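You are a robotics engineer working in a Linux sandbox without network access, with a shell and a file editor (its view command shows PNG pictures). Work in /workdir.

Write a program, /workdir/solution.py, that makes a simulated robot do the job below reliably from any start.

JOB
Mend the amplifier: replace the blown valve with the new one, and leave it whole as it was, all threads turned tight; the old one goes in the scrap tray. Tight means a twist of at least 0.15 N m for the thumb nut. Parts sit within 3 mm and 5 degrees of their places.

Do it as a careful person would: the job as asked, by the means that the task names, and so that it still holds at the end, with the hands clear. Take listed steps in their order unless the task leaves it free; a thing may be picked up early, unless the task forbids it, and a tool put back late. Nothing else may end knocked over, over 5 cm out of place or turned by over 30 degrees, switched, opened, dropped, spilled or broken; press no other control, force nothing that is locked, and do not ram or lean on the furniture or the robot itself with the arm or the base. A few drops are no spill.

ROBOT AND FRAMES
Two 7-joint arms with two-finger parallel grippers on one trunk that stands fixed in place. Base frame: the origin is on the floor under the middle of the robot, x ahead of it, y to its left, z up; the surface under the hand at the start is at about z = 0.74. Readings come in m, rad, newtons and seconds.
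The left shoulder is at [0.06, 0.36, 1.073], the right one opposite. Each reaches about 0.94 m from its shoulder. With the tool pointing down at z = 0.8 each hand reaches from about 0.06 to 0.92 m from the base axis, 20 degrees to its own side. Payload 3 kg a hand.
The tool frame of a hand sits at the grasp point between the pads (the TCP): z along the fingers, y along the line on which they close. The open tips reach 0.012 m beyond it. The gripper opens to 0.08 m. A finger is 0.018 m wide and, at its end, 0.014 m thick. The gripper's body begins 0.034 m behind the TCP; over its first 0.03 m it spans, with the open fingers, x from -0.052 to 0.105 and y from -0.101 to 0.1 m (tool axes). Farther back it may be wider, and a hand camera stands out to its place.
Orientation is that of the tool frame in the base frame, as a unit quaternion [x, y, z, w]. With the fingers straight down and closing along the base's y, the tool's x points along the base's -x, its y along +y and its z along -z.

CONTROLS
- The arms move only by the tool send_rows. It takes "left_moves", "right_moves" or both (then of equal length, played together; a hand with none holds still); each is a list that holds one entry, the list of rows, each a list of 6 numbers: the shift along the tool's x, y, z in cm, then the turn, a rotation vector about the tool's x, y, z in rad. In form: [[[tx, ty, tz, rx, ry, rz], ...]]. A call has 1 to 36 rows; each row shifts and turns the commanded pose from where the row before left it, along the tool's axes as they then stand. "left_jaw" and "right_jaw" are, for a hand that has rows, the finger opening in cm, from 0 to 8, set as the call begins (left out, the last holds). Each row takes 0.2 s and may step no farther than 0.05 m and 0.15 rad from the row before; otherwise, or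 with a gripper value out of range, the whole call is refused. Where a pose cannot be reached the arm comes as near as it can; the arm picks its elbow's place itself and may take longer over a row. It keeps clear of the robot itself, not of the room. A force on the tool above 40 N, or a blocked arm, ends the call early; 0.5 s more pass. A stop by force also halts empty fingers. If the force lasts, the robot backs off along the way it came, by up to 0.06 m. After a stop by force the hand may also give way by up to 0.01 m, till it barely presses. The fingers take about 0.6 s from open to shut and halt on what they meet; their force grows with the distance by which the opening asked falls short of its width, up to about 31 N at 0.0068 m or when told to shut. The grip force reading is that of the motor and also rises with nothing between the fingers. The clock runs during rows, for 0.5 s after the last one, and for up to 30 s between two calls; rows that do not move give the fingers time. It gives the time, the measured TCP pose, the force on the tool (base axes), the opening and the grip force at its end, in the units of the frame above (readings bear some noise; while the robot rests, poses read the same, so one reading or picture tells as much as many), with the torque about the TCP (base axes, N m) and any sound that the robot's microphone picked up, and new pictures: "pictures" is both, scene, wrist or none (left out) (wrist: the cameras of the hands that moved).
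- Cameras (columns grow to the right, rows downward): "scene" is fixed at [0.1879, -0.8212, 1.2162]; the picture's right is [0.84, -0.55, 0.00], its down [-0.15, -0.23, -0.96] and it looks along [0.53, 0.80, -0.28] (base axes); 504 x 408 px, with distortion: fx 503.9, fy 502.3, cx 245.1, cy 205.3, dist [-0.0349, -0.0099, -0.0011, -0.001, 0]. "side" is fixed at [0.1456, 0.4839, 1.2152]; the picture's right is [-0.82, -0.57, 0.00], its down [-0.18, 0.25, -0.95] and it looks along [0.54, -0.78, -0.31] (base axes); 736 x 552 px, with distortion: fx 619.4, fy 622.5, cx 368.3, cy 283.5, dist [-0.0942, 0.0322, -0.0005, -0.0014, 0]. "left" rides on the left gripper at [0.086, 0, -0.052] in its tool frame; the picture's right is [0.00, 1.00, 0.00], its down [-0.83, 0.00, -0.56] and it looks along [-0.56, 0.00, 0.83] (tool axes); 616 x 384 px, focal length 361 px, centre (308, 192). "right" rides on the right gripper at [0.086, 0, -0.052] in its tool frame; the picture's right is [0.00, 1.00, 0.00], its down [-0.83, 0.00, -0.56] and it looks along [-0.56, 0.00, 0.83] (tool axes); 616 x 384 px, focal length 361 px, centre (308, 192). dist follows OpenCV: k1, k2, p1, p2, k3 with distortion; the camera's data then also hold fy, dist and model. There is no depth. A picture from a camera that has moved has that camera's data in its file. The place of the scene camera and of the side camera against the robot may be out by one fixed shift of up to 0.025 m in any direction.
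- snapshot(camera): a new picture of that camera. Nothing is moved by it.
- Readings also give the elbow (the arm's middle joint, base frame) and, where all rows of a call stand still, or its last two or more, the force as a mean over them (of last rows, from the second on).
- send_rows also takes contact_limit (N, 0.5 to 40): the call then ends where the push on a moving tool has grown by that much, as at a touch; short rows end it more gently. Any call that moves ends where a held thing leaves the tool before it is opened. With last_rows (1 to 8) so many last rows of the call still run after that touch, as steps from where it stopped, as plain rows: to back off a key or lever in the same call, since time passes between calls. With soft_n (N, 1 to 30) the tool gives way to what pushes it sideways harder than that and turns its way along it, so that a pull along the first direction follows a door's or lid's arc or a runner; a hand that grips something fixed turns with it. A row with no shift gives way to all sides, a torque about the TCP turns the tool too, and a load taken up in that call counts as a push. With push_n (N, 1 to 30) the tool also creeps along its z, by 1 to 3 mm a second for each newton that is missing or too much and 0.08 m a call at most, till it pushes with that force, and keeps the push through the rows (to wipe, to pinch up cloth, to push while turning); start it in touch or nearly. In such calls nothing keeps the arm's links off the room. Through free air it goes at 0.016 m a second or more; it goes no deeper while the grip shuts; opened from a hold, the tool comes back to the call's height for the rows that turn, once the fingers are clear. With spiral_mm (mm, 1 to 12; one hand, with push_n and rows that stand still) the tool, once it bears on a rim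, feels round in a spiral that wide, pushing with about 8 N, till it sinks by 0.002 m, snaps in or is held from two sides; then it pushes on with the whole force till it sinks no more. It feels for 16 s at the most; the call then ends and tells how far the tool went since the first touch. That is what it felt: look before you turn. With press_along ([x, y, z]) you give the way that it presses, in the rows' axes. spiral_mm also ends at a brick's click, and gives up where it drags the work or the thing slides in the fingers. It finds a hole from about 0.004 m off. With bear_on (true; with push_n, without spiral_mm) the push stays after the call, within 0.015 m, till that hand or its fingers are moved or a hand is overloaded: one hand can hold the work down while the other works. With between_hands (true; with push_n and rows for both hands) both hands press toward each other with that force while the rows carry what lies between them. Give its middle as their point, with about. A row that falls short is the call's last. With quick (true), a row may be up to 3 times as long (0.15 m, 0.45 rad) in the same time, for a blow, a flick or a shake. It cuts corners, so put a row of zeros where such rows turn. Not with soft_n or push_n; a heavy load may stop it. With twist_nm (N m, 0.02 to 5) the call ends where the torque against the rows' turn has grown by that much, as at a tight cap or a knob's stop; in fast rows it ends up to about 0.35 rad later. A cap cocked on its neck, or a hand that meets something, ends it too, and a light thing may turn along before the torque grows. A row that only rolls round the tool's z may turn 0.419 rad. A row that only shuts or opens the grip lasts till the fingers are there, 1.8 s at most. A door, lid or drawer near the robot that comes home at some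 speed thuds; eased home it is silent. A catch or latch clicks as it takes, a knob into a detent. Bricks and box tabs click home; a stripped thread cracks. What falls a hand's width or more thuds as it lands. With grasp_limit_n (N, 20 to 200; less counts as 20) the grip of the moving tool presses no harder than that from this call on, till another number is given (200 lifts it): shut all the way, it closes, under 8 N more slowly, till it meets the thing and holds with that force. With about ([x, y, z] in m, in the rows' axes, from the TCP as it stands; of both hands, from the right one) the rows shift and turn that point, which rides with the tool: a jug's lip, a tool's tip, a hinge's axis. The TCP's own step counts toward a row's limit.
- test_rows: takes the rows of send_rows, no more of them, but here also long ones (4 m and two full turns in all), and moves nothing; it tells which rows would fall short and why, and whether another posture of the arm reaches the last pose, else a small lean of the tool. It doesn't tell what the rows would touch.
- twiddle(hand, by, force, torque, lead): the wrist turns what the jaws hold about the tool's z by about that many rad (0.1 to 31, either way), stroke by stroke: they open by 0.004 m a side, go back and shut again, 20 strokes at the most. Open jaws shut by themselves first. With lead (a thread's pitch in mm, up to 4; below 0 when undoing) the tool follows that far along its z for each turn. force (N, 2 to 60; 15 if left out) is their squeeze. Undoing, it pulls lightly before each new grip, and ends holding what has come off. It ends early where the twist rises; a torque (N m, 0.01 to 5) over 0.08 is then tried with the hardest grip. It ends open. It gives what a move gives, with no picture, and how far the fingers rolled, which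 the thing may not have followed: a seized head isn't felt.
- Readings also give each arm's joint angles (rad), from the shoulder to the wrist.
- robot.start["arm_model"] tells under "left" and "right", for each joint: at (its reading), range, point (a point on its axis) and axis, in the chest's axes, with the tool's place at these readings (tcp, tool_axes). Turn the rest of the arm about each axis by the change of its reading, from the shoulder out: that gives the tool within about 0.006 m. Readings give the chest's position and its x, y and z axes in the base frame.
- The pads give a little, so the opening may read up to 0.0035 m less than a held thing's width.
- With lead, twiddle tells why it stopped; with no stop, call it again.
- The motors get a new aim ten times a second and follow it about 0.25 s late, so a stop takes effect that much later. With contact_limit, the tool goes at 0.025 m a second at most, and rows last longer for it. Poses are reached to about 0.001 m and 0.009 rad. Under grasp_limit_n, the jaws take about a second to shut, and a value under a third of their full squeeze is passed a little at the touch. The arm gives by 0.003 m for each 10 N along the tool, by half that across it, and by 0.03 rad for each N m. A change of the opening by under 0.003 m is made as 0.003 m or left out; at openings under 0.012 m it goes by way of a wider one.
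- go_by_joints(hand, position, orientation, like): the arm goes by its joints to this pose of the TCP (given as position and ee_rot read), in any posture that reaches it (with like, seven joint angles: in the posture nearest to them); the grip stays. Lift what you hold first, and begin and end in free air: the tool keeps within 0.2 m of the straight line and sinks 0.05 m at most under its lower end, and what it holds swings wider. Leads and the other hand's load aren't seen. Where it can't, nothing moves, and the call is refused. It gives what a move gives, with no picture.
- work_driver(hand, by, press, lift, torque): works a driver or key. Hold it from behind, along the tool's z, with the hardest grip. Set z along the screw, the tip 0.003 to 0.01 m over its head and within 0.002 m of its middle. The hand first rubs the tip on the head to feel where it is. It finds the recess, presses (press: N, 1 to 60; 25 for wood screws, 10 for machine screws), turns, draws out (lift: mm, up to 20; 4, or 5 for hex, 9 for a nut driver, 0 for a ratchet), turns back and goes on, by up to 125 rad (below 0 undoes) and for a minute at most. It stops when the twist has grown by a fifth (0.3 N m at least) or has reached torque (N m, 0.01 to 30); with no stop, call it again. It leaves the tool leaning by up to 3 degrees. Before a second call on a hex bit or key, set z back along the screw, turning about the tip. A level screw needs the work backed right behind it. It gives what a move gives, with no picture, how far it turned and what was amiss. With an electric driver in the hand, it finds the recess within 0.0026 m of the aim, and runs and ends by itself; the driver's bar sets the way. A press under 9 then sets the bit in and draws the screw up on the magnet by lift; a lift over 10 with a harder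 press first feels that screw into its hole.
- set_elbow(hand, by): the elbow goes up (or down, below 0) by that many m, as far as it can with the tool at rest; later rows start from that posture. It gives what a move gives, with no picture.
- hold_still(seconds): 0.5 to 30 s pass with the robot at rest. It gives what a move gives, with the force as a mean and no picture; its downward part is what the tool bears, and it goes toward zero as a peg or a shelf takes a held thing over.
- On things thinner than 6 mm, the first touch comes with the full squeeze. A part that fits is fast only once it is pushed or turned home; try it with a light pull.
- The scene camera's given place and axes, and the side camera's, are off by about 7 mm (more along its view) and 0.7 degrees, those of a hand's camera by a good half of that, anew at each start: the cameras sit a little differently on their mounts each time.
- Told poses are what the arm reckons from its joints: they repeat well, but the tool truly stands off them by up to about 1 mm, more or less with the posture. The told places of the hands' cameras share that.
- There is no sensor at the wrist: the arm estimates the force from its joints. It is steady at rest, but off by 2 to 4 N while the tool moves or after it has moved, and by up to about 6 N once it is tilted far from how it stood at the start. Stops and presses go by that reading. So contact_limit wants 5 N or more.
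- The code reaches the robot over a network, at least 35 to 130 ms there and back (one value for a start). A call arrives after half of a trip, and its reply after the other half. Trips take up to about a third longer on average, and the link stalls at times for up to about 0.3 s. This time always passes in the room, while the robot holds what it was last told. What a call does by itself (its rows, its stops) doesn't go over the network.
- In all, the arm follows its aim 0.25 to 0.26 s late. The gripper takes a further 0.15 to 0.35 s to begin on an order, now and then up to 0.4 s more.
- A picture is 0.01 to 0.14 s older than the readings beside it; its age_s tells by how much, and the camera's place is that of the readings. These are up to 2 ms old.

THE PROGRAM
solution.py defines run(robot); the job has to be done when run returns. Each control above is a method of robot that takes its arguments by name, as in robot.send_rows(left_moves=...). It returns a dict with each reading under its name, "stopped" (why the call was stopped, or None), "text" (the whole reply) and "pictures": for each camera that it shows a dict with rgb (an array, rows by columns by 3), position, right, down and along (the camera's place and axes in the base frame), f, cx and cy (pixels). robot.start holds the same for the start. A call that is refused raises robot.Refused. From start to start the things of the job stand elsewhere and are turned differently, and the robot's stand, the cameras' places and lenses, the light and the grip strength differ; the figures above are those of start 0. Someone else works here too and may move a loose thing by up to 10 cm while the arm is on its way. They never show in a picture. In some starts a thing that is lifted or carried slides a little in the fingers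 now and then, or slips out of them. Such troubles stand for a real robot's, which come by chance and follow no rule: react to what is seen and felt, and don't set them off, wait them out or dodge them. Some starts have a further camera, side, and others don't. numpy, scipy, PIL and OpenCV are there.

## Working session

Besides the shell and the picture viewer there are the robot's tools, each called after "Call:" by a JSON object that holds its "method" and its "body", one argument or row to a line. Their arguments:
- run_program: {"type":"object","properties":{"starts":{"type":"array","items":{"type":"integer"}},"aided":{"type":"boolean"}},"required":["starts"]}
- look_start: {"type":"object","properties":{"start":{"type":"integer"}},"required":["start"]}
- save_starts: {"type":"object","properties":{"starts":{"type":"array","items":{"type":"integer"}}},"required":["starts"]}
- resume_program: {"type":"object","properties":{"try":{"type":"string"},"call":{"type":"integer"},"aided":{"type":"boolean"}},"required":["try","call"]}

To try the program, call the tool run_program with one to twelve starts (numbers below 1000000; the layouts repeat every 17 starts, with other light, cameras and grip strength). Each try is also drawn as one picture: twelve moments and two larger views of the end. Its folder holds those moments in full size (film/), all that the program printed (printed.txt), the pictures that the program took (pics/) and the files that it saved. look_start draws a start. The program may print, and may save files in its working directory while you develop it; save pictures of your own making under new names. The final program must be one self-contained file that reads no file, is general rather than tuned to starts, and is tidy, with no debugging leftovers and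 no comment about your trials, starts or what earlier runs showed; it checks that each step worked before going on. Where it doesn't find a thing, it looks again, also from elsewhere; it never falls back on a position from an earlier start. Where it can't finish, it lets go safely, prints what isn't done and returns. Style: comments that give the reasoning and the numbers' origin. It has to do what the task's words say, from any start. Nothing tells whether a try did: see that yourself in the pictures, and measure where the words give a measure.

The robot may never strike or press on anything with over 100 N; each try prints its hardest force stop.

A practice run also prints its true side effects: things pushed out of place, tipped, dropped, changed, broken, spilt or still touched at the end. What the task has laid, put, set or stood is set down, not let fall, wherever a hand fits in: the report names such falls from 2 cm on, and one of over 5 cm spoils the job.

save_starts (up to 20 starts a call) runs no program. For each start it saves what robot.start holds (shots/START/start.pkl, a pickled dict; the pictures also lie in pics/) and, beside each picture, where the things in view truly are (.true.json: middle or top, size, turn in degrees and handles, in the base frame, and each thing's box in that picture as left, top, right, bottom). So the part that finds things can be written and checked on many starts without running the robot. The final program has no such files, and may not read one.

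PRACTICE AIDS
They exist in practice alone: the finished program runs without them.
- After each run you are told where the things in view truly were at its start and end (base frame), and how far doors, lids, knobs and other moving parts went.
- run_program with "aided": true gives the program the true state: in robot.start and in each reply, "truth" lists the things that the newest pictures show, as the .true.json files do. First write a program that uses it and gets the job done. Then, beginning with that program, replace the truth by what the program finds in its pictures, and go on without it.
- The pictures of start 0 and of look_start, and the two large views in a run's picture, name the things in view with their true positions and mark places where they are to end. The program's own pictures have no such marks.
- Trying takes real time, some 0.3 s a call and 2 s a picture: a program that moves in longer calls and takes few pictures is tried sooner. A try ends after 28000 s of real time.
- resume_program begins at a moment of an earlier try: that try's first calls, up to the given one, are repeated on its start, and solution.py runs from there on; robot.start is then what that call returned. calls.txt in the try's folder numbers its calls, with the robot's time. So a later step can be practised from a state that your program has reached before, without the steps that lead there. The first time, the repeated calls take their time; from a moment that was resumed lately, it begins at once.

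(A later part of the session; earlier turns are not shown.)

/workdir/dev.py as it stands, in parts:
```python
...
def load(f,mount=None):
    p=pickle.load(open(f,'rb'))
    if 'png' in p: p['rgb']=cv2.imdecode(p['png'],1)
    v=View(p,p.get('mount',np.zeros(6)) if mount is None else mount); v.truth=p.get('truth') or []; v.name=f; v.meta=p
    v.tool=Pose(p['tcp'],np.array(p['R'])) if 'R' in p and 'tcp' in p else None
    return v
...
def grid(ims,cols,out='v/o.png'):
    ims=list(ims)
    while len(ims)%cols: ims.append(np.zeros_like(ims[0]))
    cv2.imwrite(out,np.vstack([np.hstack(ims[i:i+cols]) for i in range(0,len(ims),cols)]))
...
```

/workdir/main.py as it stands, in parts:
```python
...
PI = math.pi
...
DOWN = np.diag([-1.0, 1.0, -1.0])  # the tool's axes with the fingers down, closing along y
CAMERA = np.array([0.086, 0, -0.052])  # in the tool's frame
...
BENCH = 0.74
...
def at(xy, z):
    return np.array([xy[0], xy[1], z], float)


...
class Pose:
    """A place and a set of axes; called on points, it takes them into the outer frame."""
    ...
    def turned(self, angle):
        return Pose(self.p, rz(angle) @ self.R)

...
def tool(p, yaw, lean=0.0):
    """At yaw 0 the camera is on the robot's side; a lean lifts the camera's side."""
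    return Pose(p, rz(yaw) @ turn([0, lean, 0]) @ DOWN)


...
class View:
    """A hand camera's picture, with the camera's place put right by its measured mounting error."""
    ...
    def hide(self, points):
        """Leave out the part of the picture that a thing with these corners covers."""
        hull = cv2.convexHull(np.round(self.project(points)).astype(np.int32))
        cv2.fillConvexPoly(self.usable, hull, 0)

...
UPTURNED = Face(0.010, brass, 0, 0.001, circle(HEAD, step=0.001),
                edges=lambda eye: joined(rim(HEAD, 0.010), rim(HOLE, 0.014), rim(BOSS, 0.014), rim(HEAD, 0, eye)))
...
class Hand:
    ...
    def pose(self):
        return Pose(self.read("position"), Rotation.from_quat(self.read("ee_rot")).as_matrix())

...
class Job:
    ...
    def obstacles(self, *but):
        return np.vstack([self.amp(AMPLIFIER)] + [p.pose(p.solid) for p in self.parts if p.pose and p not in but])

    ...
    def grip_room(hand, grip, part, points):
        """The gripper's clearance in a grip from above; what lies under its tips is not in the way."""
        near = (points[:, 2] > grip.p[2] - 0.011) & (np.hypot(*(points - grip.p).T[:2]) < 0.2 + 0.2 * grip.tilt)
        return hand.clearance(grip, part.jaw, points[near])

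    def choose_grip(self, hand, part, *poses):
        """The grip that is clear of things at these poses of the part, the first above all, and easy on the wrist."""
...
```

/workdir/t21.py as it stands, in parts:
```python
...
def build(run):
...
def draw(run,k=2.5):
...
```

```bash
cd /workdir && python - <<'E'
import cv2,numpy as np,json
d='runs/042_start200/pics/'
names='291_left 302_left 324_left 331_left 341_left 347_left 376_left 380_left 397_left 401_left 418_left 422_left 441_left 446_left 469_left 481_left 488_left 509_left 529_left 537_right'.split()
ims=[]
for n in names:
    im=cv2.imread(d+n+'.png'); j=json.load(open(d+n+'.json'))
    im=cv2.resize(im,(462,288),interpolation=cv2.INTER_AREA)
    cv2.putText(im,n+' '+str(np.round(j['position'],2)),(4,16),0,0.5,(0,255,0),1)
    ims.append(im)
cv2.imwrite('v/s200.png',np.vstack([np.hstack(ims[i:i+4]) for i in range(0,20,4)]))
E
```

```text
(no output)
```

View /workdir/v/s200.png

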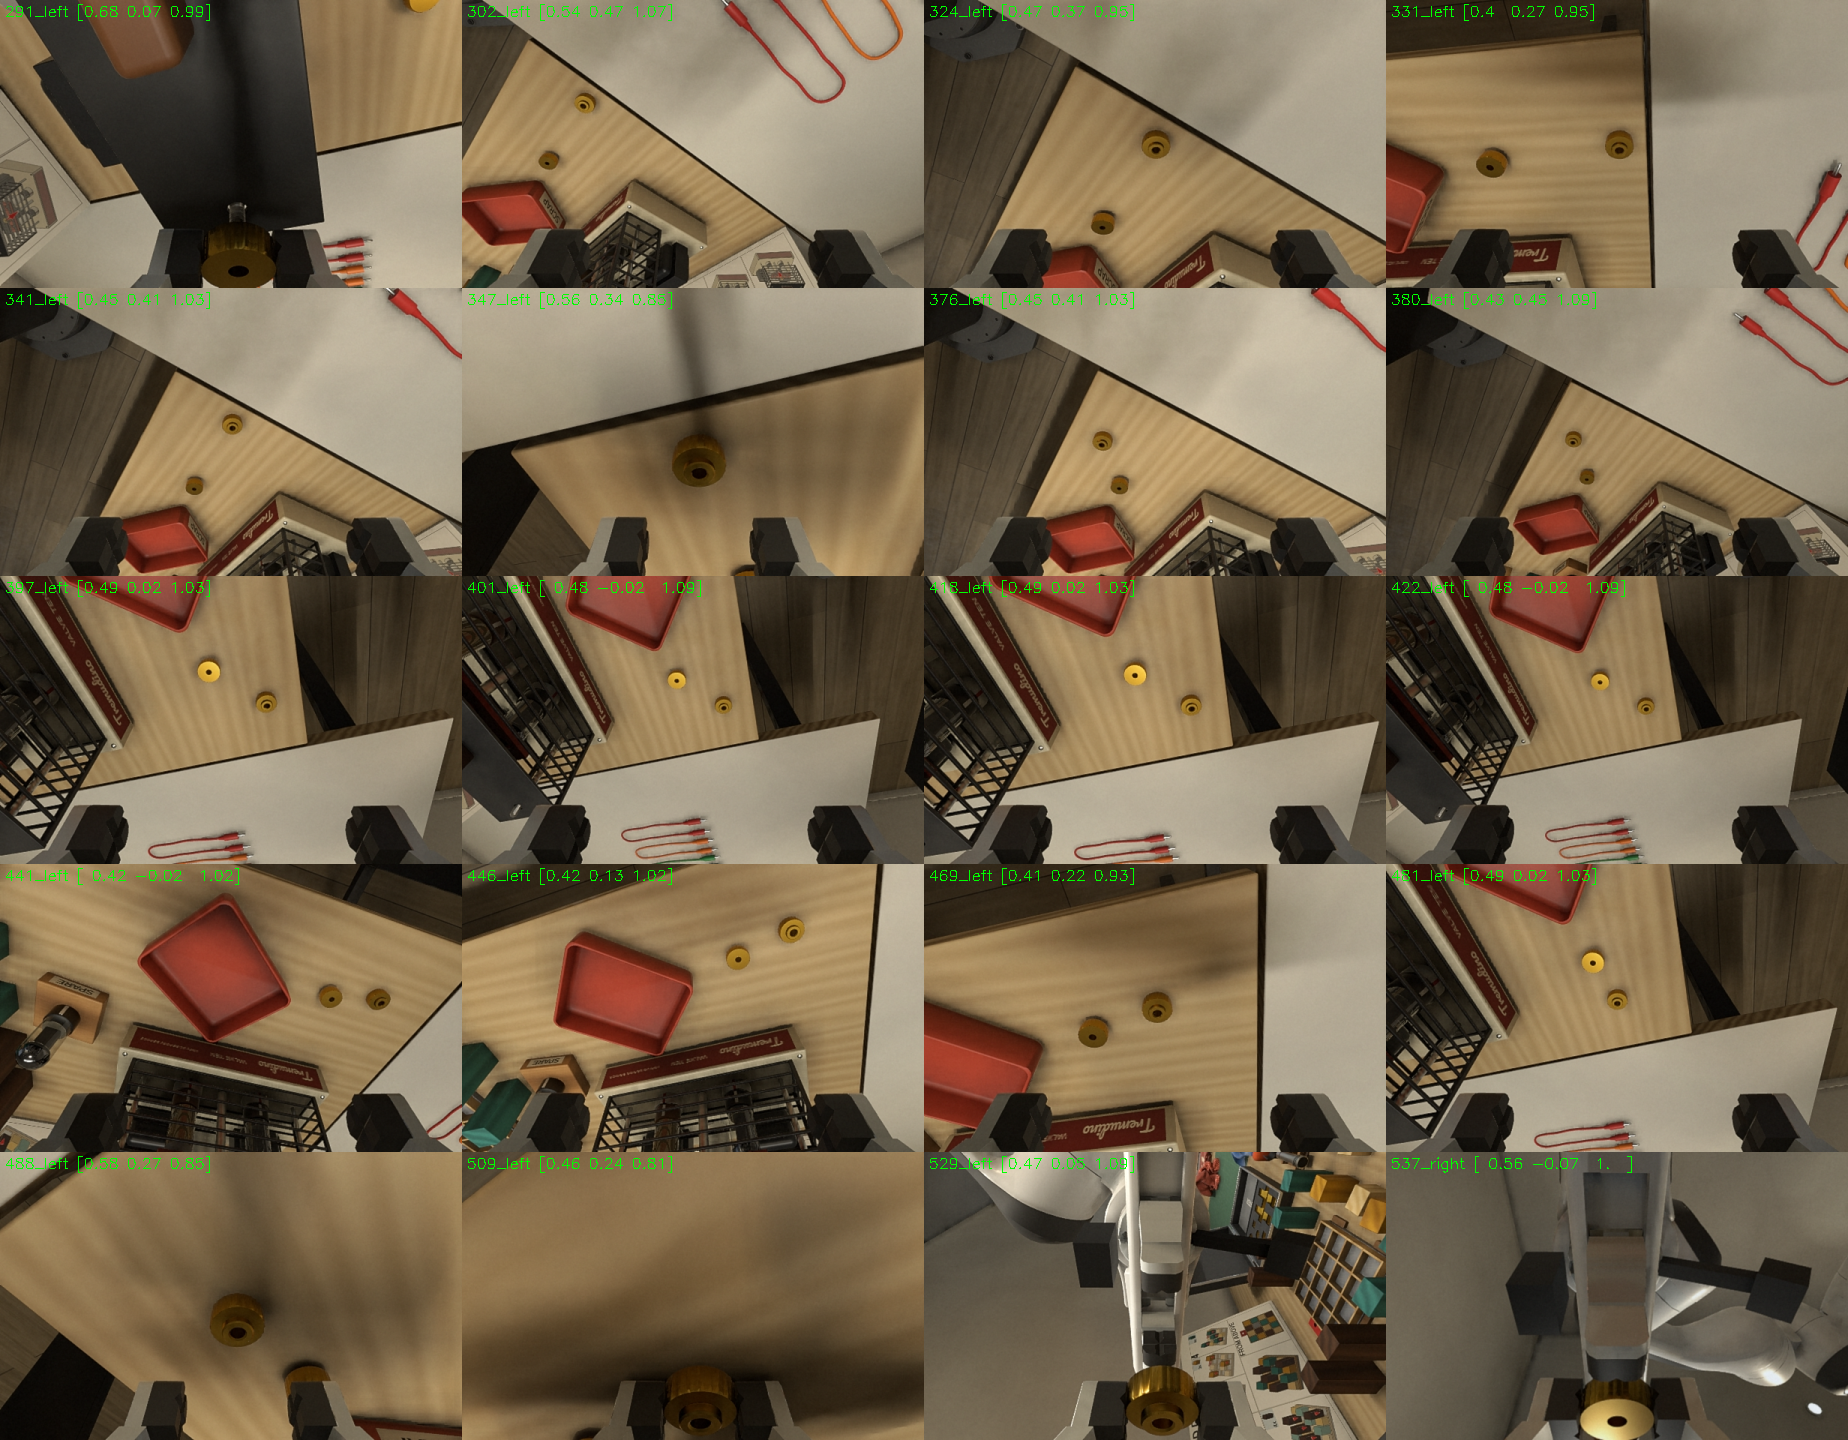

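```bash
cd /workdir && cat > solution.py <<'E'
import cv2
def run(robot):
    print(robot.start['text'])
    for c in ('scene','side','left'):
        try:
            r=robot.snapshot(camera=c); cv2.imwrite(f'x_{c}.png',r['pictures'][c]['rgb'][...,::-1])
        except Exception as e: print(c,e)
    for t in r.get('truth') or []: print(t['name'],t['centre'],t.get('tilt'))
E
sed -n 336,348p runs/042_start200/calls.txt
```

```text
336 505.5 s snapshot
337 510.4 s go_by_joints
338 511.7 s send_rows
339 518.9 s send_rows
340 519.7 s send_rows
341 520.4 s send_rows
342 521.2 s send_rows
343 522.0 s send_rows
344 526.9 s send_rows
345 529.0 s send_rows
346 529.0 s test_rows
347 530.4 s send_rows
348 530.5 s test_rows
```

Call:
{"method": "resume_program", "body": {
  "try": "042_start200",
  "call": 345,
  "aided": true
}}

```text
start 200: the program crashed; ended at 529 s after 3 calls; force stops 1, the hardest at 40 N; side effects: none; picture: runs/043_start200/film.png
truly, at the start (base frame, m): valve retainer middle [0.706, 0.055, 0.884], turned -90.0 degrees; valve cage middle [0.706, 0.055, 0.864], turned -90.0 degrees; valve middle [0.706, 0.1, 0.837], turned -90.0 degrees; valve middle [0.659, -0.149, 0.794], turned -98.0 degrees; thumb nut middle [0.706, 0.055, 0.895], turned -90.0 degrees; thumb nut middle [0.706, 0.156, 0.922], turned -90.0 degrees; thumb nut middle [0.706, -0.046, 0.922], turned -90.0 degrees; blown valve middle [0.706, 0.01, 0.837], turned -90.0 degrees; scrap top [0.557, 0.006, 0.744], turned 140.0 degrees; diffuser block middle [0.591, -0.233, 0.781], turned -96.0 degrees; valve amplifier middle [0.743, 0.055, 0.832], turned -90.0 degrees; diffuser block middle [0.667, -0.233, 0.781], turned -91.0 degrees; diffuser block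 middle [0.515, -0.235, 0.757], turned -90.0 degrees; diffuser block middle [0.588, -0.31, 0.769], turned -87.0 degrees; diffuser block middle [0.743, -0.23, 0.793], turned -95.0 degrees; scrap tray middle [0.557, 0.006, 0.757], turned 140.0 degrees
truly, at the end (base frame, m): valve retainer middle [0.706, 0.055, 0.884], turned -90.0 degrees; valve cage middle [0.706, 0.055, 0.864], turned -90.0 degrees; valve middle [0.706, 0.1, 0.837], turned -90.0 degrees; valve middle [0.659, -0.149, 0.794], turned -98.0 degrees; thumb nut middle [0.706, 0.055, 0.895], turned -90.0 degrees; thumb nut middle [0.496, 0.197, 0.747], turned -171.0 degrees; thumb nut middle [0.549, 0.139, 0.747], turned 43.0 degrees; blown valve middle [0.705, 0.01, 0.837], turned -90.0 degrees; scrap top [0.557, 0.006, 0.744], turned 140.0 degrees; scrap tray middle [0.557, 0.006, 0.757], turned 140.0 degrees; red plug middle [0.604, 0.456, 0.746], turned 90.0 degrees; valve amplifier middle [0.743, 0.055, 0.832], turned -90.0 degrees; red plug middle [0.604, 0.494, 0.746], turned 90.0 degrees; orange plug middle [0.604, 0.528, 0.746], turned 90.0 degrees; red patch lead middle [0.703, 0.475, 0.743]; orange plug middle [0.604, 0.566, 0.746], turned 90.0 degrees
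t: 529.0
left_position: [0.4965, 0.1996, 0.7664]
left_ee_rot: [-0.572, 0.82, 0.001, 0.0]
left_ft_force: [-1.2, 1.4, -0.7]
left_torque: [-0.12, 0.04, -0.14]
left_opening: 0.0094
left_finger_force: 1.5
left_joint angles: [0.108, 0.438, 0.188, 2.466, -0.312, 0.258, 1.799]
left_elbow: [0.264, 0.3219, 1.325]
right_position: [0.3003, -0.6197, 1.1499]
right_ee_rot: [0.003, 1.0, -0.003, -0.002]
right_ft_force: [0.6, 0.8, -0.3]
right_torque: [-0.08, 0.25, -0.05]
right_opening: 0.0368
right_finger_force: 0.1
right_joint angles: [-0.792, -0.654, -0.023, 2.48, -0.021, 1.314, -0.801]
right_elbow: [-0.03, -0.271, 1.374]
left joints allow a turn about the tool's z of: [6.109, -1.222]
chest position: [0.0001, -0.0002, 1.0729]
chest axes: [[1.0, 0.0, 0.0], [0.0, 1.0, 0.0], [0.0, 0.0, 1.0]]
stops so far: 1, the hardest at 40 N
stopped in row 8 (left hand): the force on the tool passed its limit at 40 N (the readings are from after the stop); the commanded pose is now the measured one
valve retainer [0.706, 0.055, 0.884] 0
valve cage [0.706, 0.055, 0.864] 0
valve [0.706, 0.1, 0.837] 0
valve [0.659, -0.149, 0.794] 0
thumb nut [0.706, 0.055, 0.895] 0
thumb nut [0.496, 0.197, 0.747] 180
thumb nut [0.549, 0.139, 0.747] 0
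blown valve [0.705, 0.01, 0.837] 0
Traceback (most recent call last):
  File "solution.py", line 8, in run
    for t in r.get('truth') or []: print(t['name'],t['centre'],t.get('tilt'))
                                                   ~^^^^^^^^^^
KeyError: 'centre'
```

```bash
cd /workdir && cp main.py solution.py && ls runs/043_start200 && python - <<'E'
import cv2,numpy as np
d='runs/043_start200/'
ims=[cv2.imread(d+f'x_{c}.png') for c in ('scene','side','left')]
ims=[cv2.resize(i,(int(i.shape[1]*620/i.shape[0]),620),interpolation=cv2.INTER_CUBIC) for i in ims if i is not None]
top=np.hstack(ims[:2]); b=np.zeros((620,top.shape[1],3),np.uint8); b[:,:ims[2].shape[1]]=ims[2]
cv2.imwrite('v/s200b.png',np.vstack([top,b]))
E
```

```text
calls.txt
film
film.png
pics
printed.txt
solution.py
x_left.png
x_scene.png
x_side.png
```

View /workdir/v/s200b.png

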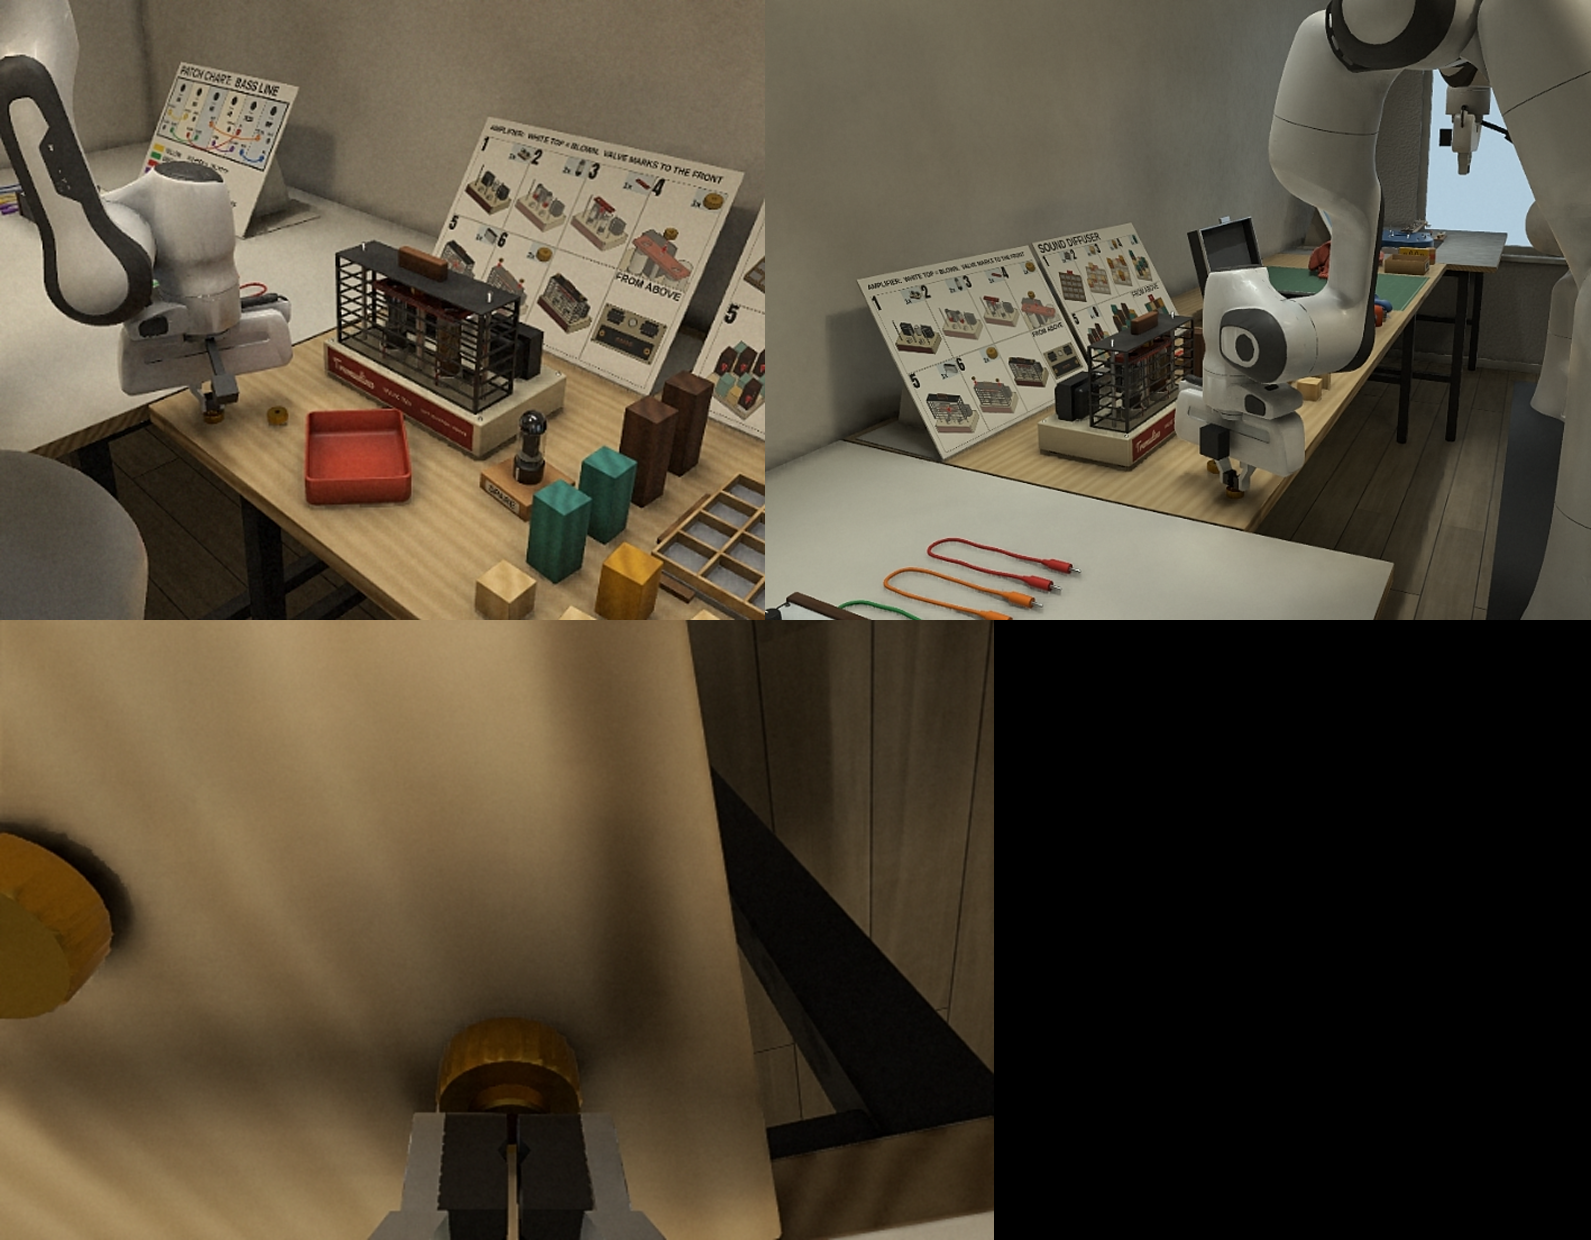

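```bash
cd /workdir && cat t21.py; cat dev.py | head -80; ls runs/042_start200/pics/*.png | head -0; for s in 200 201 202 203 204 205 206 207 208 209 210 211; do echo $s $(ls runs/042_start$s/pics/*.png | xargs -n1 basename | sort -n | sed -n 5,12p | tr '\n' ' '); done
```

```text
from dev import *
import sys,time,os
class R: 
    Refused=KeyError
    start={f'{h}_{k}':v for h in('left','right') for k,v in (('position',[0,0,1]),('ee_rot',[0,1,0,0]))}
def build(run):
    j=Job(R()); X,Y=j.X,j.Y
    fs=sorted(glob.glob(f'runs/{run}/p00*survey.pkl')); acc=np.zeros((*X.shape,3)); wsum=np.zeros(X.shape)
    for f in fs:
        v=masked(f); j.bare|=bare_bench(v,X,Y)
        px=v.project(np.stack([X,Y,0*X+BENCH],-1)); w=v.sample(v.usable,px)/(0.003+(X-v.camera.p[0])**2+(Y-v.camera.p[1])**2)**4
        acc+=v.sample(v.rgb,px)*w[...,None]; wsum+=w
    if not os.path.exists(f'v/b{run}.pkl'):
        best={}
        for f in fs:
            v=masked(f); m=at(v.tool.p+[0.15,0,0],BENCH)
            for key,found in (('a',j.search_amp(v,m,0.35)),('t',[t for t in search(v,TRAY,m,0.35) if t.score>0.55]),('s',search_spare(v,m,0.35))):
                if found and (key not in best or found[0].score>best[key].score): best[key]=found[0]
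        pickle.dump({k:Pose(p.p,p.R) for k,p in best.items()},open(f'v/b{run}.pkl','wb'))
    b=pickle.load(open(f'v/b{run}.pkl','rb')); j.amp,j.tray.pose,j.spare.pose=b['a'],b['t'],b['s']; j.holder.pose=j.spare.pose.level(BENCH)
    for p in j.parts:
        if p.seated: p.pose=j.amp@p.seat
    for h in j.hands:
        if min(h.distance(p.pose.p) for p in j.cage_nuts)<REACH: h.amp=j.amp
    j.map_bench()
    return j,(acc/np.maximum(wsum,1e-9)[...,None])[:,:,::-1].astype(np.uint8).copy()
def draw(run,k=2.5):
    j,im=build(run); im=cv2.resize(im,None,fx=k,fy=k)
    P=lambda p:(int((p[1]+0.7)*200*k),int((p[0]-0.2)*200*k))
    for m,c in ((j.inland>0,(0,255,0)),(j.bare,(255,255,255))):
        b=cv2.resize(m.astype(np.uint8),None,fx=k,fy=k,interpolation=0); cv2.drawContours(im,cv2.findContours(b,cv2.RETR_LIST,cv2.CHAIN_APPROX_NONE)[0],-1,c,1)
    for p in j.clutter: cv2.circle(im,P(p),1,(255,0,255),-1)
    for h in j.hands: cv2.circle(im,P(h.shoulder),int(REACH*200*k),(255,0,0) if h.side>0 else (0,0,255),1)
    t0=time.time()
    try:
        j.plan_spots()
        for p in (j.retainer,*j.nuts,j.cage):
            h=j.nearest(p.pose.p,p.spot.p)
            cv2.polylines(im,[cv2.convexHull(np.array([P(q) for q in p.spot(p.solid)]))],True,(255,0,0) if h.side>0 else (0,0,255),2); cv2.line(im,P(p.pose.p),P(p.spot.p),(255,255,0),1)
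        print(run,j.nplans if hasattr(j,"nplans") else "",[h.name for h in j.hands if h.amp],round(time.time()-t0,1),[round(apart(p.pose.p,p.spot.p),2) for p in (j.cage,j.retainer,*j.nuts)],[round(float(p.spot.merit),3) for p in (j.cage,j.retainer,*j.nuts)])
    except Trouble as x: print(run,x)
    im=im[::-1,::-1][:,int(40*k):int(250*k)].copy(); cv2.putText(im,run,(5,20),0,0.6,(0,255,255),2); return im
if __name__=='__main__':
    grid([draw(r,1.9) for r in sys.argv[1:]],4)
import pickle,glob,cv2,numpy as np
from main import *
import main
def load(f,mount=None):
    p=pickle.load(open(f,'rb'))
    if 'png' in p: p['rgb']=cv2.imdecode(p['png'],1)
    v=View(p,p.get('mount',np.zeros(6)) if mount is None else mount); v.truth=p.get('truth') or []; v.name=f; v.meta=p
    v.tool=Pose(p['tcp'],np.array(p['R'])) if 'R' in p and 'tcp' in p else None
    return v
def tr(v,name): return [t for t in v.truth if t['name']==name]
def crop(v,pose,edges,size=240,pad=12,text='',gamma=0.7):
    P,T=edges(pose.inv()(v.camera.p)); m=v.project(pose(P)); uv,n,w,seen=nearest_edges(v,pose(P),T@pose.R.T,2); e=((m-uv)*n).sum(1)
    ok=(m[:,0]>0)&(m[:,0]<616)&(m[:,1]>0)&(m[:,1]<384)
    if not ok.any(): return np.zeros((size,size,3),np.uint8)
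    c=(m[ok].min(0)+m[ok].max(0))/2; r=(m[ok].max(0)-m[ok].min(0)).max()/2+pad; k=size/2/r
    M=np.array([[k,0,size/2-k*c[0]],[0,k,size/2-k*c[1]]])
    im=cv2.warpAffine((255*(v.rgb/255)**gamma).astype(np.uint8)[:,:,::-1],M,(size,size),flags=cv2.INTER_CUBIC).copy()
    for q,ww,ee in zip(m,w,e):
        cv2.circle(im,tuple(np.round(np.clip(M@[*q,1],-1e4,1e4)).astype(int)),1,(0,255,0) if ww>0.3 and abs(ee)<1.2 else (0,0,255),-1)
    cv2.putText(im,text,(2,12),0,0.42,(255,255,0),1)
    return im
def grid(ims,cols,out='v/o.png'):
    ims=list(ims)
    while len(ims)%cols: ims.append(np.zeros_like(ims[0]))
    cv2.imwrite(out,np.vstack([np.hstack(ims[i:i+cols]) for i in range(0,len(ims),cols)]))
np.set_printoptions(precision=2,suppress=True,linewidth=200)
def masked(f):
    v=load(f); half=v.meta['opening']/2
    for side in (1,-1):
        v.hide(v.tool(list(itertools.product((-0.012,0.012),(side*(half-0.001),side*(half+0.026)),(-0.03,0.013)))))
    return v
200 006_left.png 010_left.png 017_right.png 021_right.png 027_left.png 031_left.png 034_left.png 038_left.png
201 005_left.png 010_left.png 017_right.png 021_right.png 025_right.png 028_right.png 032_right.png 035_right.png
202 006_left.png 010_left.png 017_right.png 021_right.png 027_left.png 031_left.png 034_left.png 038_left.png
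203 006_left.png 010_left.png 017_right.png 021_right.png 025_right.png 028_right.png 032_right.png 035_right.png
204 006_left.png 010_left.png 016_right.png 020_right.png 024_right.png 027_right.png 031_right.png 034_right.png
205 006_left.png 010_left.png 017_right.png 021_right.png 027_left.png 031_left.png 034_left.png 038_left.png
206 006_left.png 010_left.png 016_right.png 020_right.png 026_left.png 030_left.png 033_left.png 037_left.png
207 006_left.png 010_left.png 016_right.png 020_right.png 024_right.png 027_right.png 031_right.png 034_right.png
208 006_left.png 010_left.png 016_right.png 020_right.png 024_right.png 027_right.png 031_right.png 034_right.png
209 006_left.png 010_left.png 016_right.png 020_right.png 026_left.png 030_left.png 033_left.png 037_left.png
210 006_left.png 010_left.png 016_right.png 020_right.png 026_left.png 030_left.png 033_left.png 037_left.png
211 006_left.png 010_left.png 017_right.png 021_right.png 025_right.png 028_right.png 032_right.png 035_right.png
```

```bash
cd /workdir && cat > t42.py <<'E'
# bench maps from an unaided run's own pictures
from dev import *
import json,sys,os,t21
def pic(f):
    p=json.load(open(f[:-4]+'.json')); p['rgb']=cv2.imread(f)[:,:,::-1]
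    v=View(p,np.zeros(6)); v.tool=Pose(v.told.p-DOWN@CAMERA,DOWN); half=0.04
    for side in (1,-1): v.hide(v.tool(list(itertools.product((-0.012,0.012),(side*(half-0.001),side*(half+0.026)),(-0.03,0.013)))))
    return v
class G:
    @staticmethod
    def glob(pat):
        run=pat.split('/')[1]
        fs=sorted(glob.glob(f'runs/{run}/pics/*.png'),key=lambda f:int(os.path.basename(f).split('_')[0]))
        return fs[4:8]
t21.glob=G; t21.masked=pic
if __name__=='__main__': grid([t21.draw(r,2.2) for r in sys.argv[1:]],4)
E
python t42.py 042_start{200,201,202,203,204,205,206,207,208,209,210,211}
```

```text
042_start200  ['left', 'right'] 2.4 [0.41, 0.32, 0.25, 0.18, 0.2] [-0.019, -0.026, 0.017, 0.034, 0.014]
042_start201  ['left', 'right'] 6.2 [0.34, 0.37, 0.17, 0.18, 0.2] [-0.013, -0.026, 0.025, 0.023, 0.021]
042_start202  ['left', 'right'] 7.4 [0.39, 0.54, 0.17, 0.19, 0.29] [-0.017, -0.035, 0.019, 0.035, 0.011]
042_start203  ['right'] 10.0 [0.39, 0.51, 0.16, 0.18, 0.16] [-0.017, -0.046, 0.025, 0.037, 0.026]
042_start204  ['right'] 14.4 [0.31, 0.47, 0.55, 0.42, 0.46] [-0.041, -0.027, 0.0, -0.009, -0.012]
042_start205  ['left', 'right'] 6.5 [0.52, 0.24, 0.39, 0.19, 0.29] [-0.027, -0.021, 0.016, 0.036, 0.024]
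042_start206  ['left', 'right'] 2.3 [0.33, 0.21, 0.39, 0.36, 0.51] [-0.014, -0.017, 0.006, 0.019, 0.004]
042_start207  ['right'] 1.8 [0.41, 0.14, 0.27, 0.18, 0.2] [-0.019, -0.011, 0.013, 0.022, 0.01]
042_start208  ['right'] 5.0 [0.4, 0.24, 0.39, 0.36, 0.17] [-0.033, -0.033, 0.015, 0.019, 0.018]
042_start209  ['left', 'right'] 9.9 [0.42, 0.36, 0.16, 0.19, 0.18] [-0.018, -0.028, 0.026, 0.032, 0.017]
042_start210  ['left', 'right'] 13.7 [0.51, 0.35, 0.38, 0.19, 0.28] [-0.026, -0.028, 0.017, 0.036, 0.025]
042_start211  ['left', 'right'] 5.0 [0.47, 0.14, 0.17, 0.19, 0.31] [-0.045, -0.003, 0.021, 0.036, 0.023]
```

View /workdir/v/o.png

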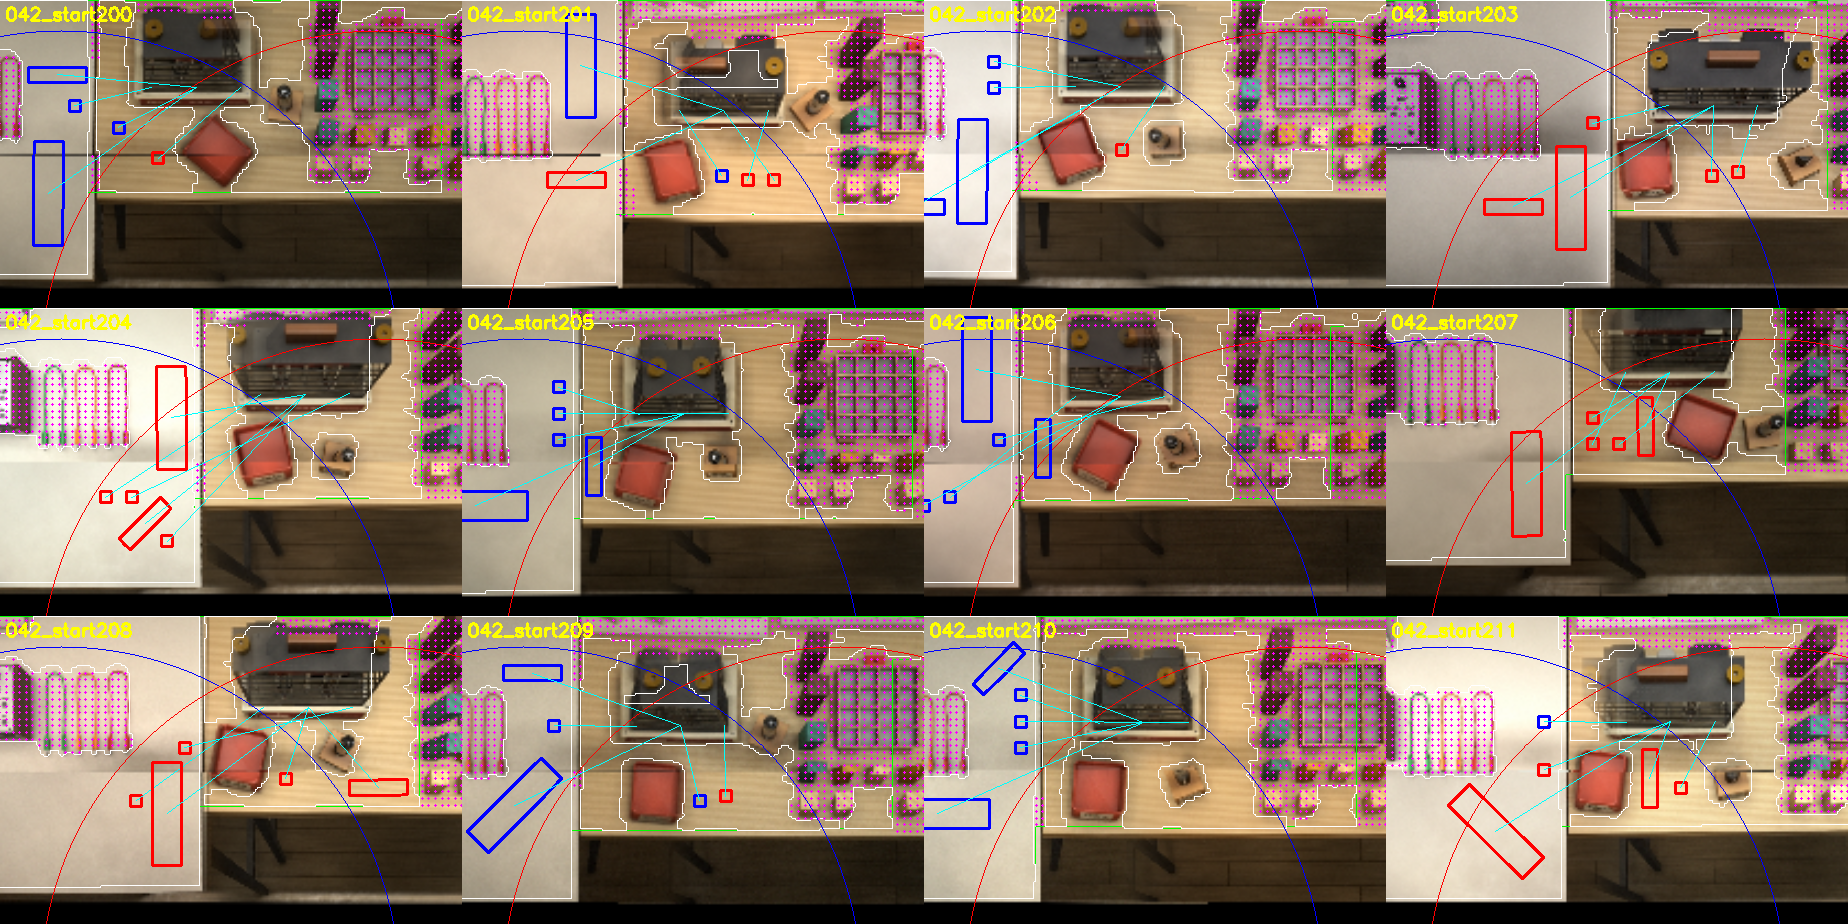

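```bash
cd /workdir && cat > t43.py <<'E'
from t42 import *
j,im=t21.build('042_start200')
for p,xy in zip(j.cage_nuts,((0.549,0.139),(0.496,0.197))): p.pose=Pose(at(xy,BENCH)); p.seated=False
part=j.cage_nuts[1]; part.face=UPTURNED; h=j.hands[0]
g=j.choose_grip(h,part,part.pose,part.pose.turned(PI/2)); k=j.obstacles(part)
print('yaw',g.yaw,'known',j.grip_room(h,part.pose@g,part,k),'clutter',j.grip_room(h,part.pose@g,part,j.clutter))
for g in part.grips: print(round(g.yaw,2),round(j.grip_room(h,part.pose@g,part,k),3),round(j.grip_room(h,part.pose@g,part,j.clutter),3))
c=j.clutter[np.hypot(*(j.clutter-part.pose.p).T[:2])<0.13]; print(np.unique(c[:,:2].round(3),axis=0))
E
python t43.py
for s in 200 201 202 203 204 205 206 207 208 209 210 211; do echo $s pics $(grep -c snapshot runs/042_start$s/calls.txt) twiddles $(grep -c twiddle runs/042_start$s/calls.txt) $(cat runs/042_start$s/printed.txt); done
```

```text
yaw -1.8325957145940461 known 0.0286279375950456 clutter 0.0
-0.0 0.026 0.0
0.26 0.022 0.0
0.52 0.023 0.0
0.79 0.023 0.009
1.05 0.025 0.013
1.31 0.029 0.019
1.57 0.028 0.026
1.83 0.021 0.017
2.09 0.022 0.011
2.36 0.023 0.0
2.62 0.036 0.0
2.88 0.036 0.0
3.14 0.026 0.0
-2.88 0.022 0.0
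-2.62 0.023 0.0
-2.36 0.023 0.0
-2.09 0.025 0.0
-1.83 0.029 0.0
-1.57 0.036 0.0
-1.31 0.036 0.0
-1.05 0.037 0.0
-0.79 0.037 0.0
-0.52 0.036 0.0
-0.26 0.037 0.0
[[0.47 0.28]
 [0.47 0.29]
 [0.48 0.28]
 [0.48 0.29]
 [0.5  0.28]
 [0.5  0.29]
 [0.52 0.28]
 [0.52 0.29]
 [0.53 0.28]
 [0.53 0.29]
 [0.55 0.28]
 [0.55 0.29]]
200 pics 121 twiddles 5 The new valve is in, and the amplifier is closed and tight.
201 pics 88 twiddles 6 The new valve is in, and the amplifier is closed and tight.
202 pics 84 twiddles 3 The new valve is in, and the amplifier is closed and tight.
203 pics 75 twiddles 3 The new valve is in, and the amplifier is closed and tight.
204 pics 78 twiddles 3 The new valve is in, and the amplifier is closed and tight.
205 pics 88 twiddles 3 The new valve is in, and the amplifier is closed and tight.
206 pics 93 twiddles 3 The new valve is in, and the amplifier is closed and tight.
207 pics 74 twiddles 3 The new valve is in, and the amplifier is closed and tight.
208 pics 75 twiddles 3 The new valve is in, and the amplifier is closed and tight.
209 pics 89 twiddles 3 The new valve is in, and the amplifier is closed and tight.
210 pics 95 twiddles 3 The new valve is in, and the amplifier is closed and tight.
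211 pics 102 twiddles 3 The new valve is in, and the amplifier is closed and tight.
```

```bash
cd /workdir && grep -n twiddle runs/042_start200/calls.txt runs/042_start201/calls.txt; grep -h "do_up hand\|by=2" runs/030_start*/log.txt | sed -E 's/ (p|yaw|q7|q|el|F)=(\[[^]]*\]|[^ ]*)//g' | cut -c1-330 | head -50
```

```text
runs/042_start200/calls.txt:927:927 1380.0 s twiddle
runs/042_start200/calls.txt:1074:1074 1605.9 s twiddle
runs/042_start200/calls.txt:1168:1168 1759.2 s twiddle
runs/042_start200/calls.txt:1177:1177 1790.1 s twiddle
runs/042_start200/calls.txt:1186:1186 1813.1 s twiddle
runs/042_start201/calls.txt:697:697 1036.7 s twiddle
runs/042_start201/calls.txt:840:840 1262.7 s twiddle
runs/042_start201/calls.txt:849:849 1284.7 s twiddle
runs/042_start201/calls.txt:858:858 1307.0 s twiddle
runs/042_start201/calls.txt:867:867 1334.4 s twiddle
runs/042_start201/calls.txt:975:975 1513.9 s twiddle
#742 t=1141 l attempt>do_up by=2 force=15 torque=0.16 lead=1.0 Tz=-0.07 o=0.0378 g=0.1 fingers rolled: 0.0 | strokes: 2 | stopped: the twist at the wrist rose to the torque asked for
#892 t=1374 r attempt>do_up by=2 force=15 torque=0.16 lead=1.0 Tz=-0.03 o=0.0378 g=0.0 fingers rolled: 0.035 | strokes: 2 | stopped: the twist at the wrist rose to the torque asked for
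#1000 t=1554 l attempt>do_up by=2 force=15 torque=0.16 lead=1.0 Tz=0.04 o=0.0378 g=0.0 fingers rolled: 0.035 | strokes: 2 | stopped: the twist at the wrist rose to the torque asked for
#662 t=999 r attempt>do_up by=2 force=15 torque=0.16 lead=1.0 Tz=0.1 o=0.0384 g=0.1 fingers rolled: 0.017 | strokes: 2 | stopped: the twist at the wrist rose to the torque asked for
#807 t=1226 r attempt>do_up by=2 force=15 torque=0.16 lead=1.0 Tz=0.03 o=0.0384 g=0.1 fingers rolled: 0.035 | strokes: 2 | stopped: the twist at the wrist rose to the torque asked for
#914 t=1410 r attempt>do_up by=2 force=15 torque=0.16 lead=1.0 Tz=0.02 o=0.0389 g=0.0 fingers rolled: 0.297 | strokes: 2 | stopped: the twist at the wrist rose to the torque asked for
#625 t=984 r attempt>do_up by=2 force=15 torque=0.16 lead=1.0 Tz=-0.11 o=0.038 g=0.0 fingers rolled: 0.297 | strokes: 2 | stopped: the twist at the wrist rose to the torque asked for
#768 t=1209 r attempt>do_up by=2 force=15 torque=0.16 lead=1.0 Tz=-0.13 o=0.038 g=0.0 fingers rolled: 2.007 | strokes: 2
#777 t=1237 r attempt>do_up by=2 force=15 torque=0.16 lead=1.0 Tz=-0.21 o=0.038 g=0.0 fingers rolled: 0.401 | strokes: 2 | stopped: the twist at the wrist rose to the torque asked for
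#882 t=1431 r attempt>do_up by=2 force=15 torque=0.16 lead=1.0 Tz=-0.1 o=0.038 g=0.1 fingers rolled: 1.553 | strokes: 4 | stopped: the twist at the wrist rose to the torque asked for
#657 t=1019 l attempt>do_up by=2 force=15 torque=0.16 lead=1.0 Tz=-0.12 o=0.0382 g=0.1 fingers rolled: 0.384 | strokes: 2 | stopped: the twist at the wrist rose to the torque asked for
#800 t=1249 r attempt>do_up by=2 force=15 torque=0.16 lead=1.0 Tz=0.04 o=0.0378 g=0.0 fingers rolled: 0.401 | strokes: 2 | stopped: the twist at the wrist rose to the torque asked for
#905 t=1434 l attempt>do_up by=2 force=15 torque=0.16 lead=1.0 Tz=-0.09 o=0.0378 g=0.0 fingers rolled: 0.384 | strokes: 2 | stopped: the twist at the wrist rose to the torque asked for
#648 t=998 l attempt>do_up by=2 force=15 torque=0.16 lead=1.0 Tz=0.04 o=0.0379 g=0.1 fingers rolled: 0.384 | strokes: 2 | stopped: the twist at the wrist rose to the torque asked for
#838 t=1294 l attempt>do_up by=2 force=15 torque=0.16 lead=1.0 Tz=0.07 o=0.0379 g=0.0 fingers rolled: 0.279 | strokes: 2 | stopped: the twist at the wrist rose to the torque asked for
#947 t=1482 l attempt>do_up by=2 force=15 torque=0.16 lead=1.0 Tz=0.08 o=0.0389 g=0.0 fingers rolled: 0.314 | strokes: 2 | stopped: the twist at the wrist rose to the torque asked for
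#609 t=919 r attempt>do_up by=2 force=15 torque=0.16 lead=1.0 Tz=0.06 o=0.038 g=0.2 fingers rolled: 0.035 | strokes: 2 | stopped: the twist at the wrist rose to the torque asked for
#756 t=1162 r attempt>do_up by=2 force=15 torque=0.16 lead=1.0 Tz=0.05 o=0.0372 g=0.1 fingers rolled: 1.065 | strokes: 4 | stopped: the twist at the wrist rose to the torque asked for
#865 t=1337 r attempt>do_up by=2 force=15 torque=0.16 lead=1.0 Tz=-0.03 o=0.038 g=0.1 fingers rolled: 0.384 | strokes: 2 | stopped: the twist at the wrist rose to the torque asked for
#601 t=897 r attempt>do_up by=2 force=15 torque=0.16 lead=1.0 Tz=-0.03 o=0.0379 g=0.0 fingers rolled: 0.297 | strokes: 2 | stopped: the twist at the wrist rose to the torque asked for
#761 t=1138 r attempt>do_up by=2 force=15 torque=0.16 lead=1.0 Tz=-0.12 o=0.0382 g=0.1 fingers rolled: 2.007 | strokes: 2
#770 t=1163 r attempt>do_up by=2 force=15 torque=0.16 lead=1.0 Tz=0.0 o=0.0379 g=0.1 fingers rolled: 0.279 | strokes: 2 | stopped: the twist at the wrist rose to the torque asked for
#878 t=1350 r attempt>do_up by=2 force=15 torque=0.16 lead=1.0 Tz=-0.02 o=0.0389 g=0.0 fingers rolled: 0.279 | strokes: 2 | stopped: the twist at the wrist rose to the torque asked for
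#699 t=1044 l attempt>do_up by=2 force=15 torque=0.16 lead=1.0 Tz=0.18 o=0.0378 g=0.1 fingers rolled: 0.297 | strokes: 2 | stopped: the twist at the wrist rose to the torque asked for
#849 t=1275 r attempt>do_up by=2 force=15 torque=0.16 lead=1.0 Tz=0.03 o=0.0378 g=0.1 fingers rolled: 0.0 | strokes: 2 | stopped: the twist at the wrist rose to the torque asked for
#951 t=1449 l attempt>do_up by=2 force=15 torque=0.16 lead=1.0 Tz=0.09 o=0.0378 g=0.1 fingers rolled: 0.0 | strokes: 2 | stopped: the twist at the wrist rose to the torque asked for
#665 t=987 l attempt>do_up by=2 force=15 torque=0.16 lead=1.0 Tz=0.03 o=0.0377 g=0.1 fingers rolled: 1.414 | strokes: 4 | stopped: the twist at the wrist rose to the torque asked for
#818 t=1215 l attempt>do_up by=2 force=15 torque=0.16 lead=1.0 Tz=0.04 o=0.0388 g=0.0 fingers rolled: 0.017 | strokes: 2 | stopped: the twist at the wrist rose to the torque asked for
#1083 t=1608 l attempt>do_up by=2 force=15 torque=0.16 lead=1.0 Tz=0.0 o=0.0377 g=0.0 fingers rolled: 0.314 | strokes: 2 | stopped: the twist at the wrist rose to the torque asked for
#674 t=996 r attempt>do_up by=2 force=15 torque=0.16 lead=1.0 Tz=-0.19 o=0.0383 g=0.0 fingers rolled: 0.035 | strokes: 2 | stopped: the twist at the wrist rose to the torque asked for
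#823 t=1227 r attempt>do_up by=2 force=15 torque=0.16 lead=1.0 Tz=-0.05 o=0.038 g=0.1 fingers rolled: 0.035 | strokes: 2 | stopped: the twist at the wrist rose to the torque asked for
#931 t=1402 l attempt>do_up by=2 force=15 torque=0.16 lead=1.0 Tz=0.02 o=0.038 g=0.0 fingers rolled: 2.007 | strokes: 2
#940 t=1424 l attempt>do_up by=2 force=15 torque=0.16 lead=1.0 Tz=-0.2 o=0.038 g=0.1 fingers rolled: 2.007 | strokes: 2
#949 t=1450 l attempt>do_up by=2 force=15 torque=0.16 lead=1.0 Tz=-0.13 o=0.038 g=0.1 fingers rolled: 0.401 | strokes: 2 | stopped: the twist at the wrist rose to the torque asked for
#599 t=913 r attempt>do_up by=2 force=15 torque=0.16 lead=1.0 Tz=0.11 o=0.0378 g=0.0 fingers rolled: 0.314 | strokes: 2 | stopped: the twist at the wrist rose to the torque asked for
#747 t=1148 r attempt>do_up by=2 force=15 torque=0.16 lead=1.0 Tz=0.04 o=0.0379 g=0.0 fingers rolled: 1.03 | strokes: 4 | stopped: the twist at the wrist rose to the torque asked for
#854 t=1329 r attempt>do_up by=2 force=15 torque=0.16 lead=1.0 Tz=-0.07 o=0.0389 g=0.0 fingers rolled: 0.279 | strokes: 2 | stopped: the twist at the wrist rose to the torque asked for
#809 t=1260 r attempt>do_up by=2 force=15 torque=0.16 lead=1.0 Tz=-0.08 o=0.0378 g=0.0 fingers rolled: 1.344 | strokes: 4 | stopped: the twist at the wrist rose to the torque asked for
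#945 t=1476 r attempt>do_up by=2 force=15 torque=0.16 lead=1.0 Tz=0.01 o=0.0378 g=0.0 fingers rolled: 0.017 | strokes: 2 | stopped: the twist at the wrist rose to the torque asked for
#1048 t=1649 r attempt>do_up by=2 force=15 torque=0.16 lead=1.0 Tz=-0.04 o=0.0382 g=0.1 fingers rolled: 0.035 | strokes: 2 | stopped: the twist at the wrist rose to the torque asked for
```

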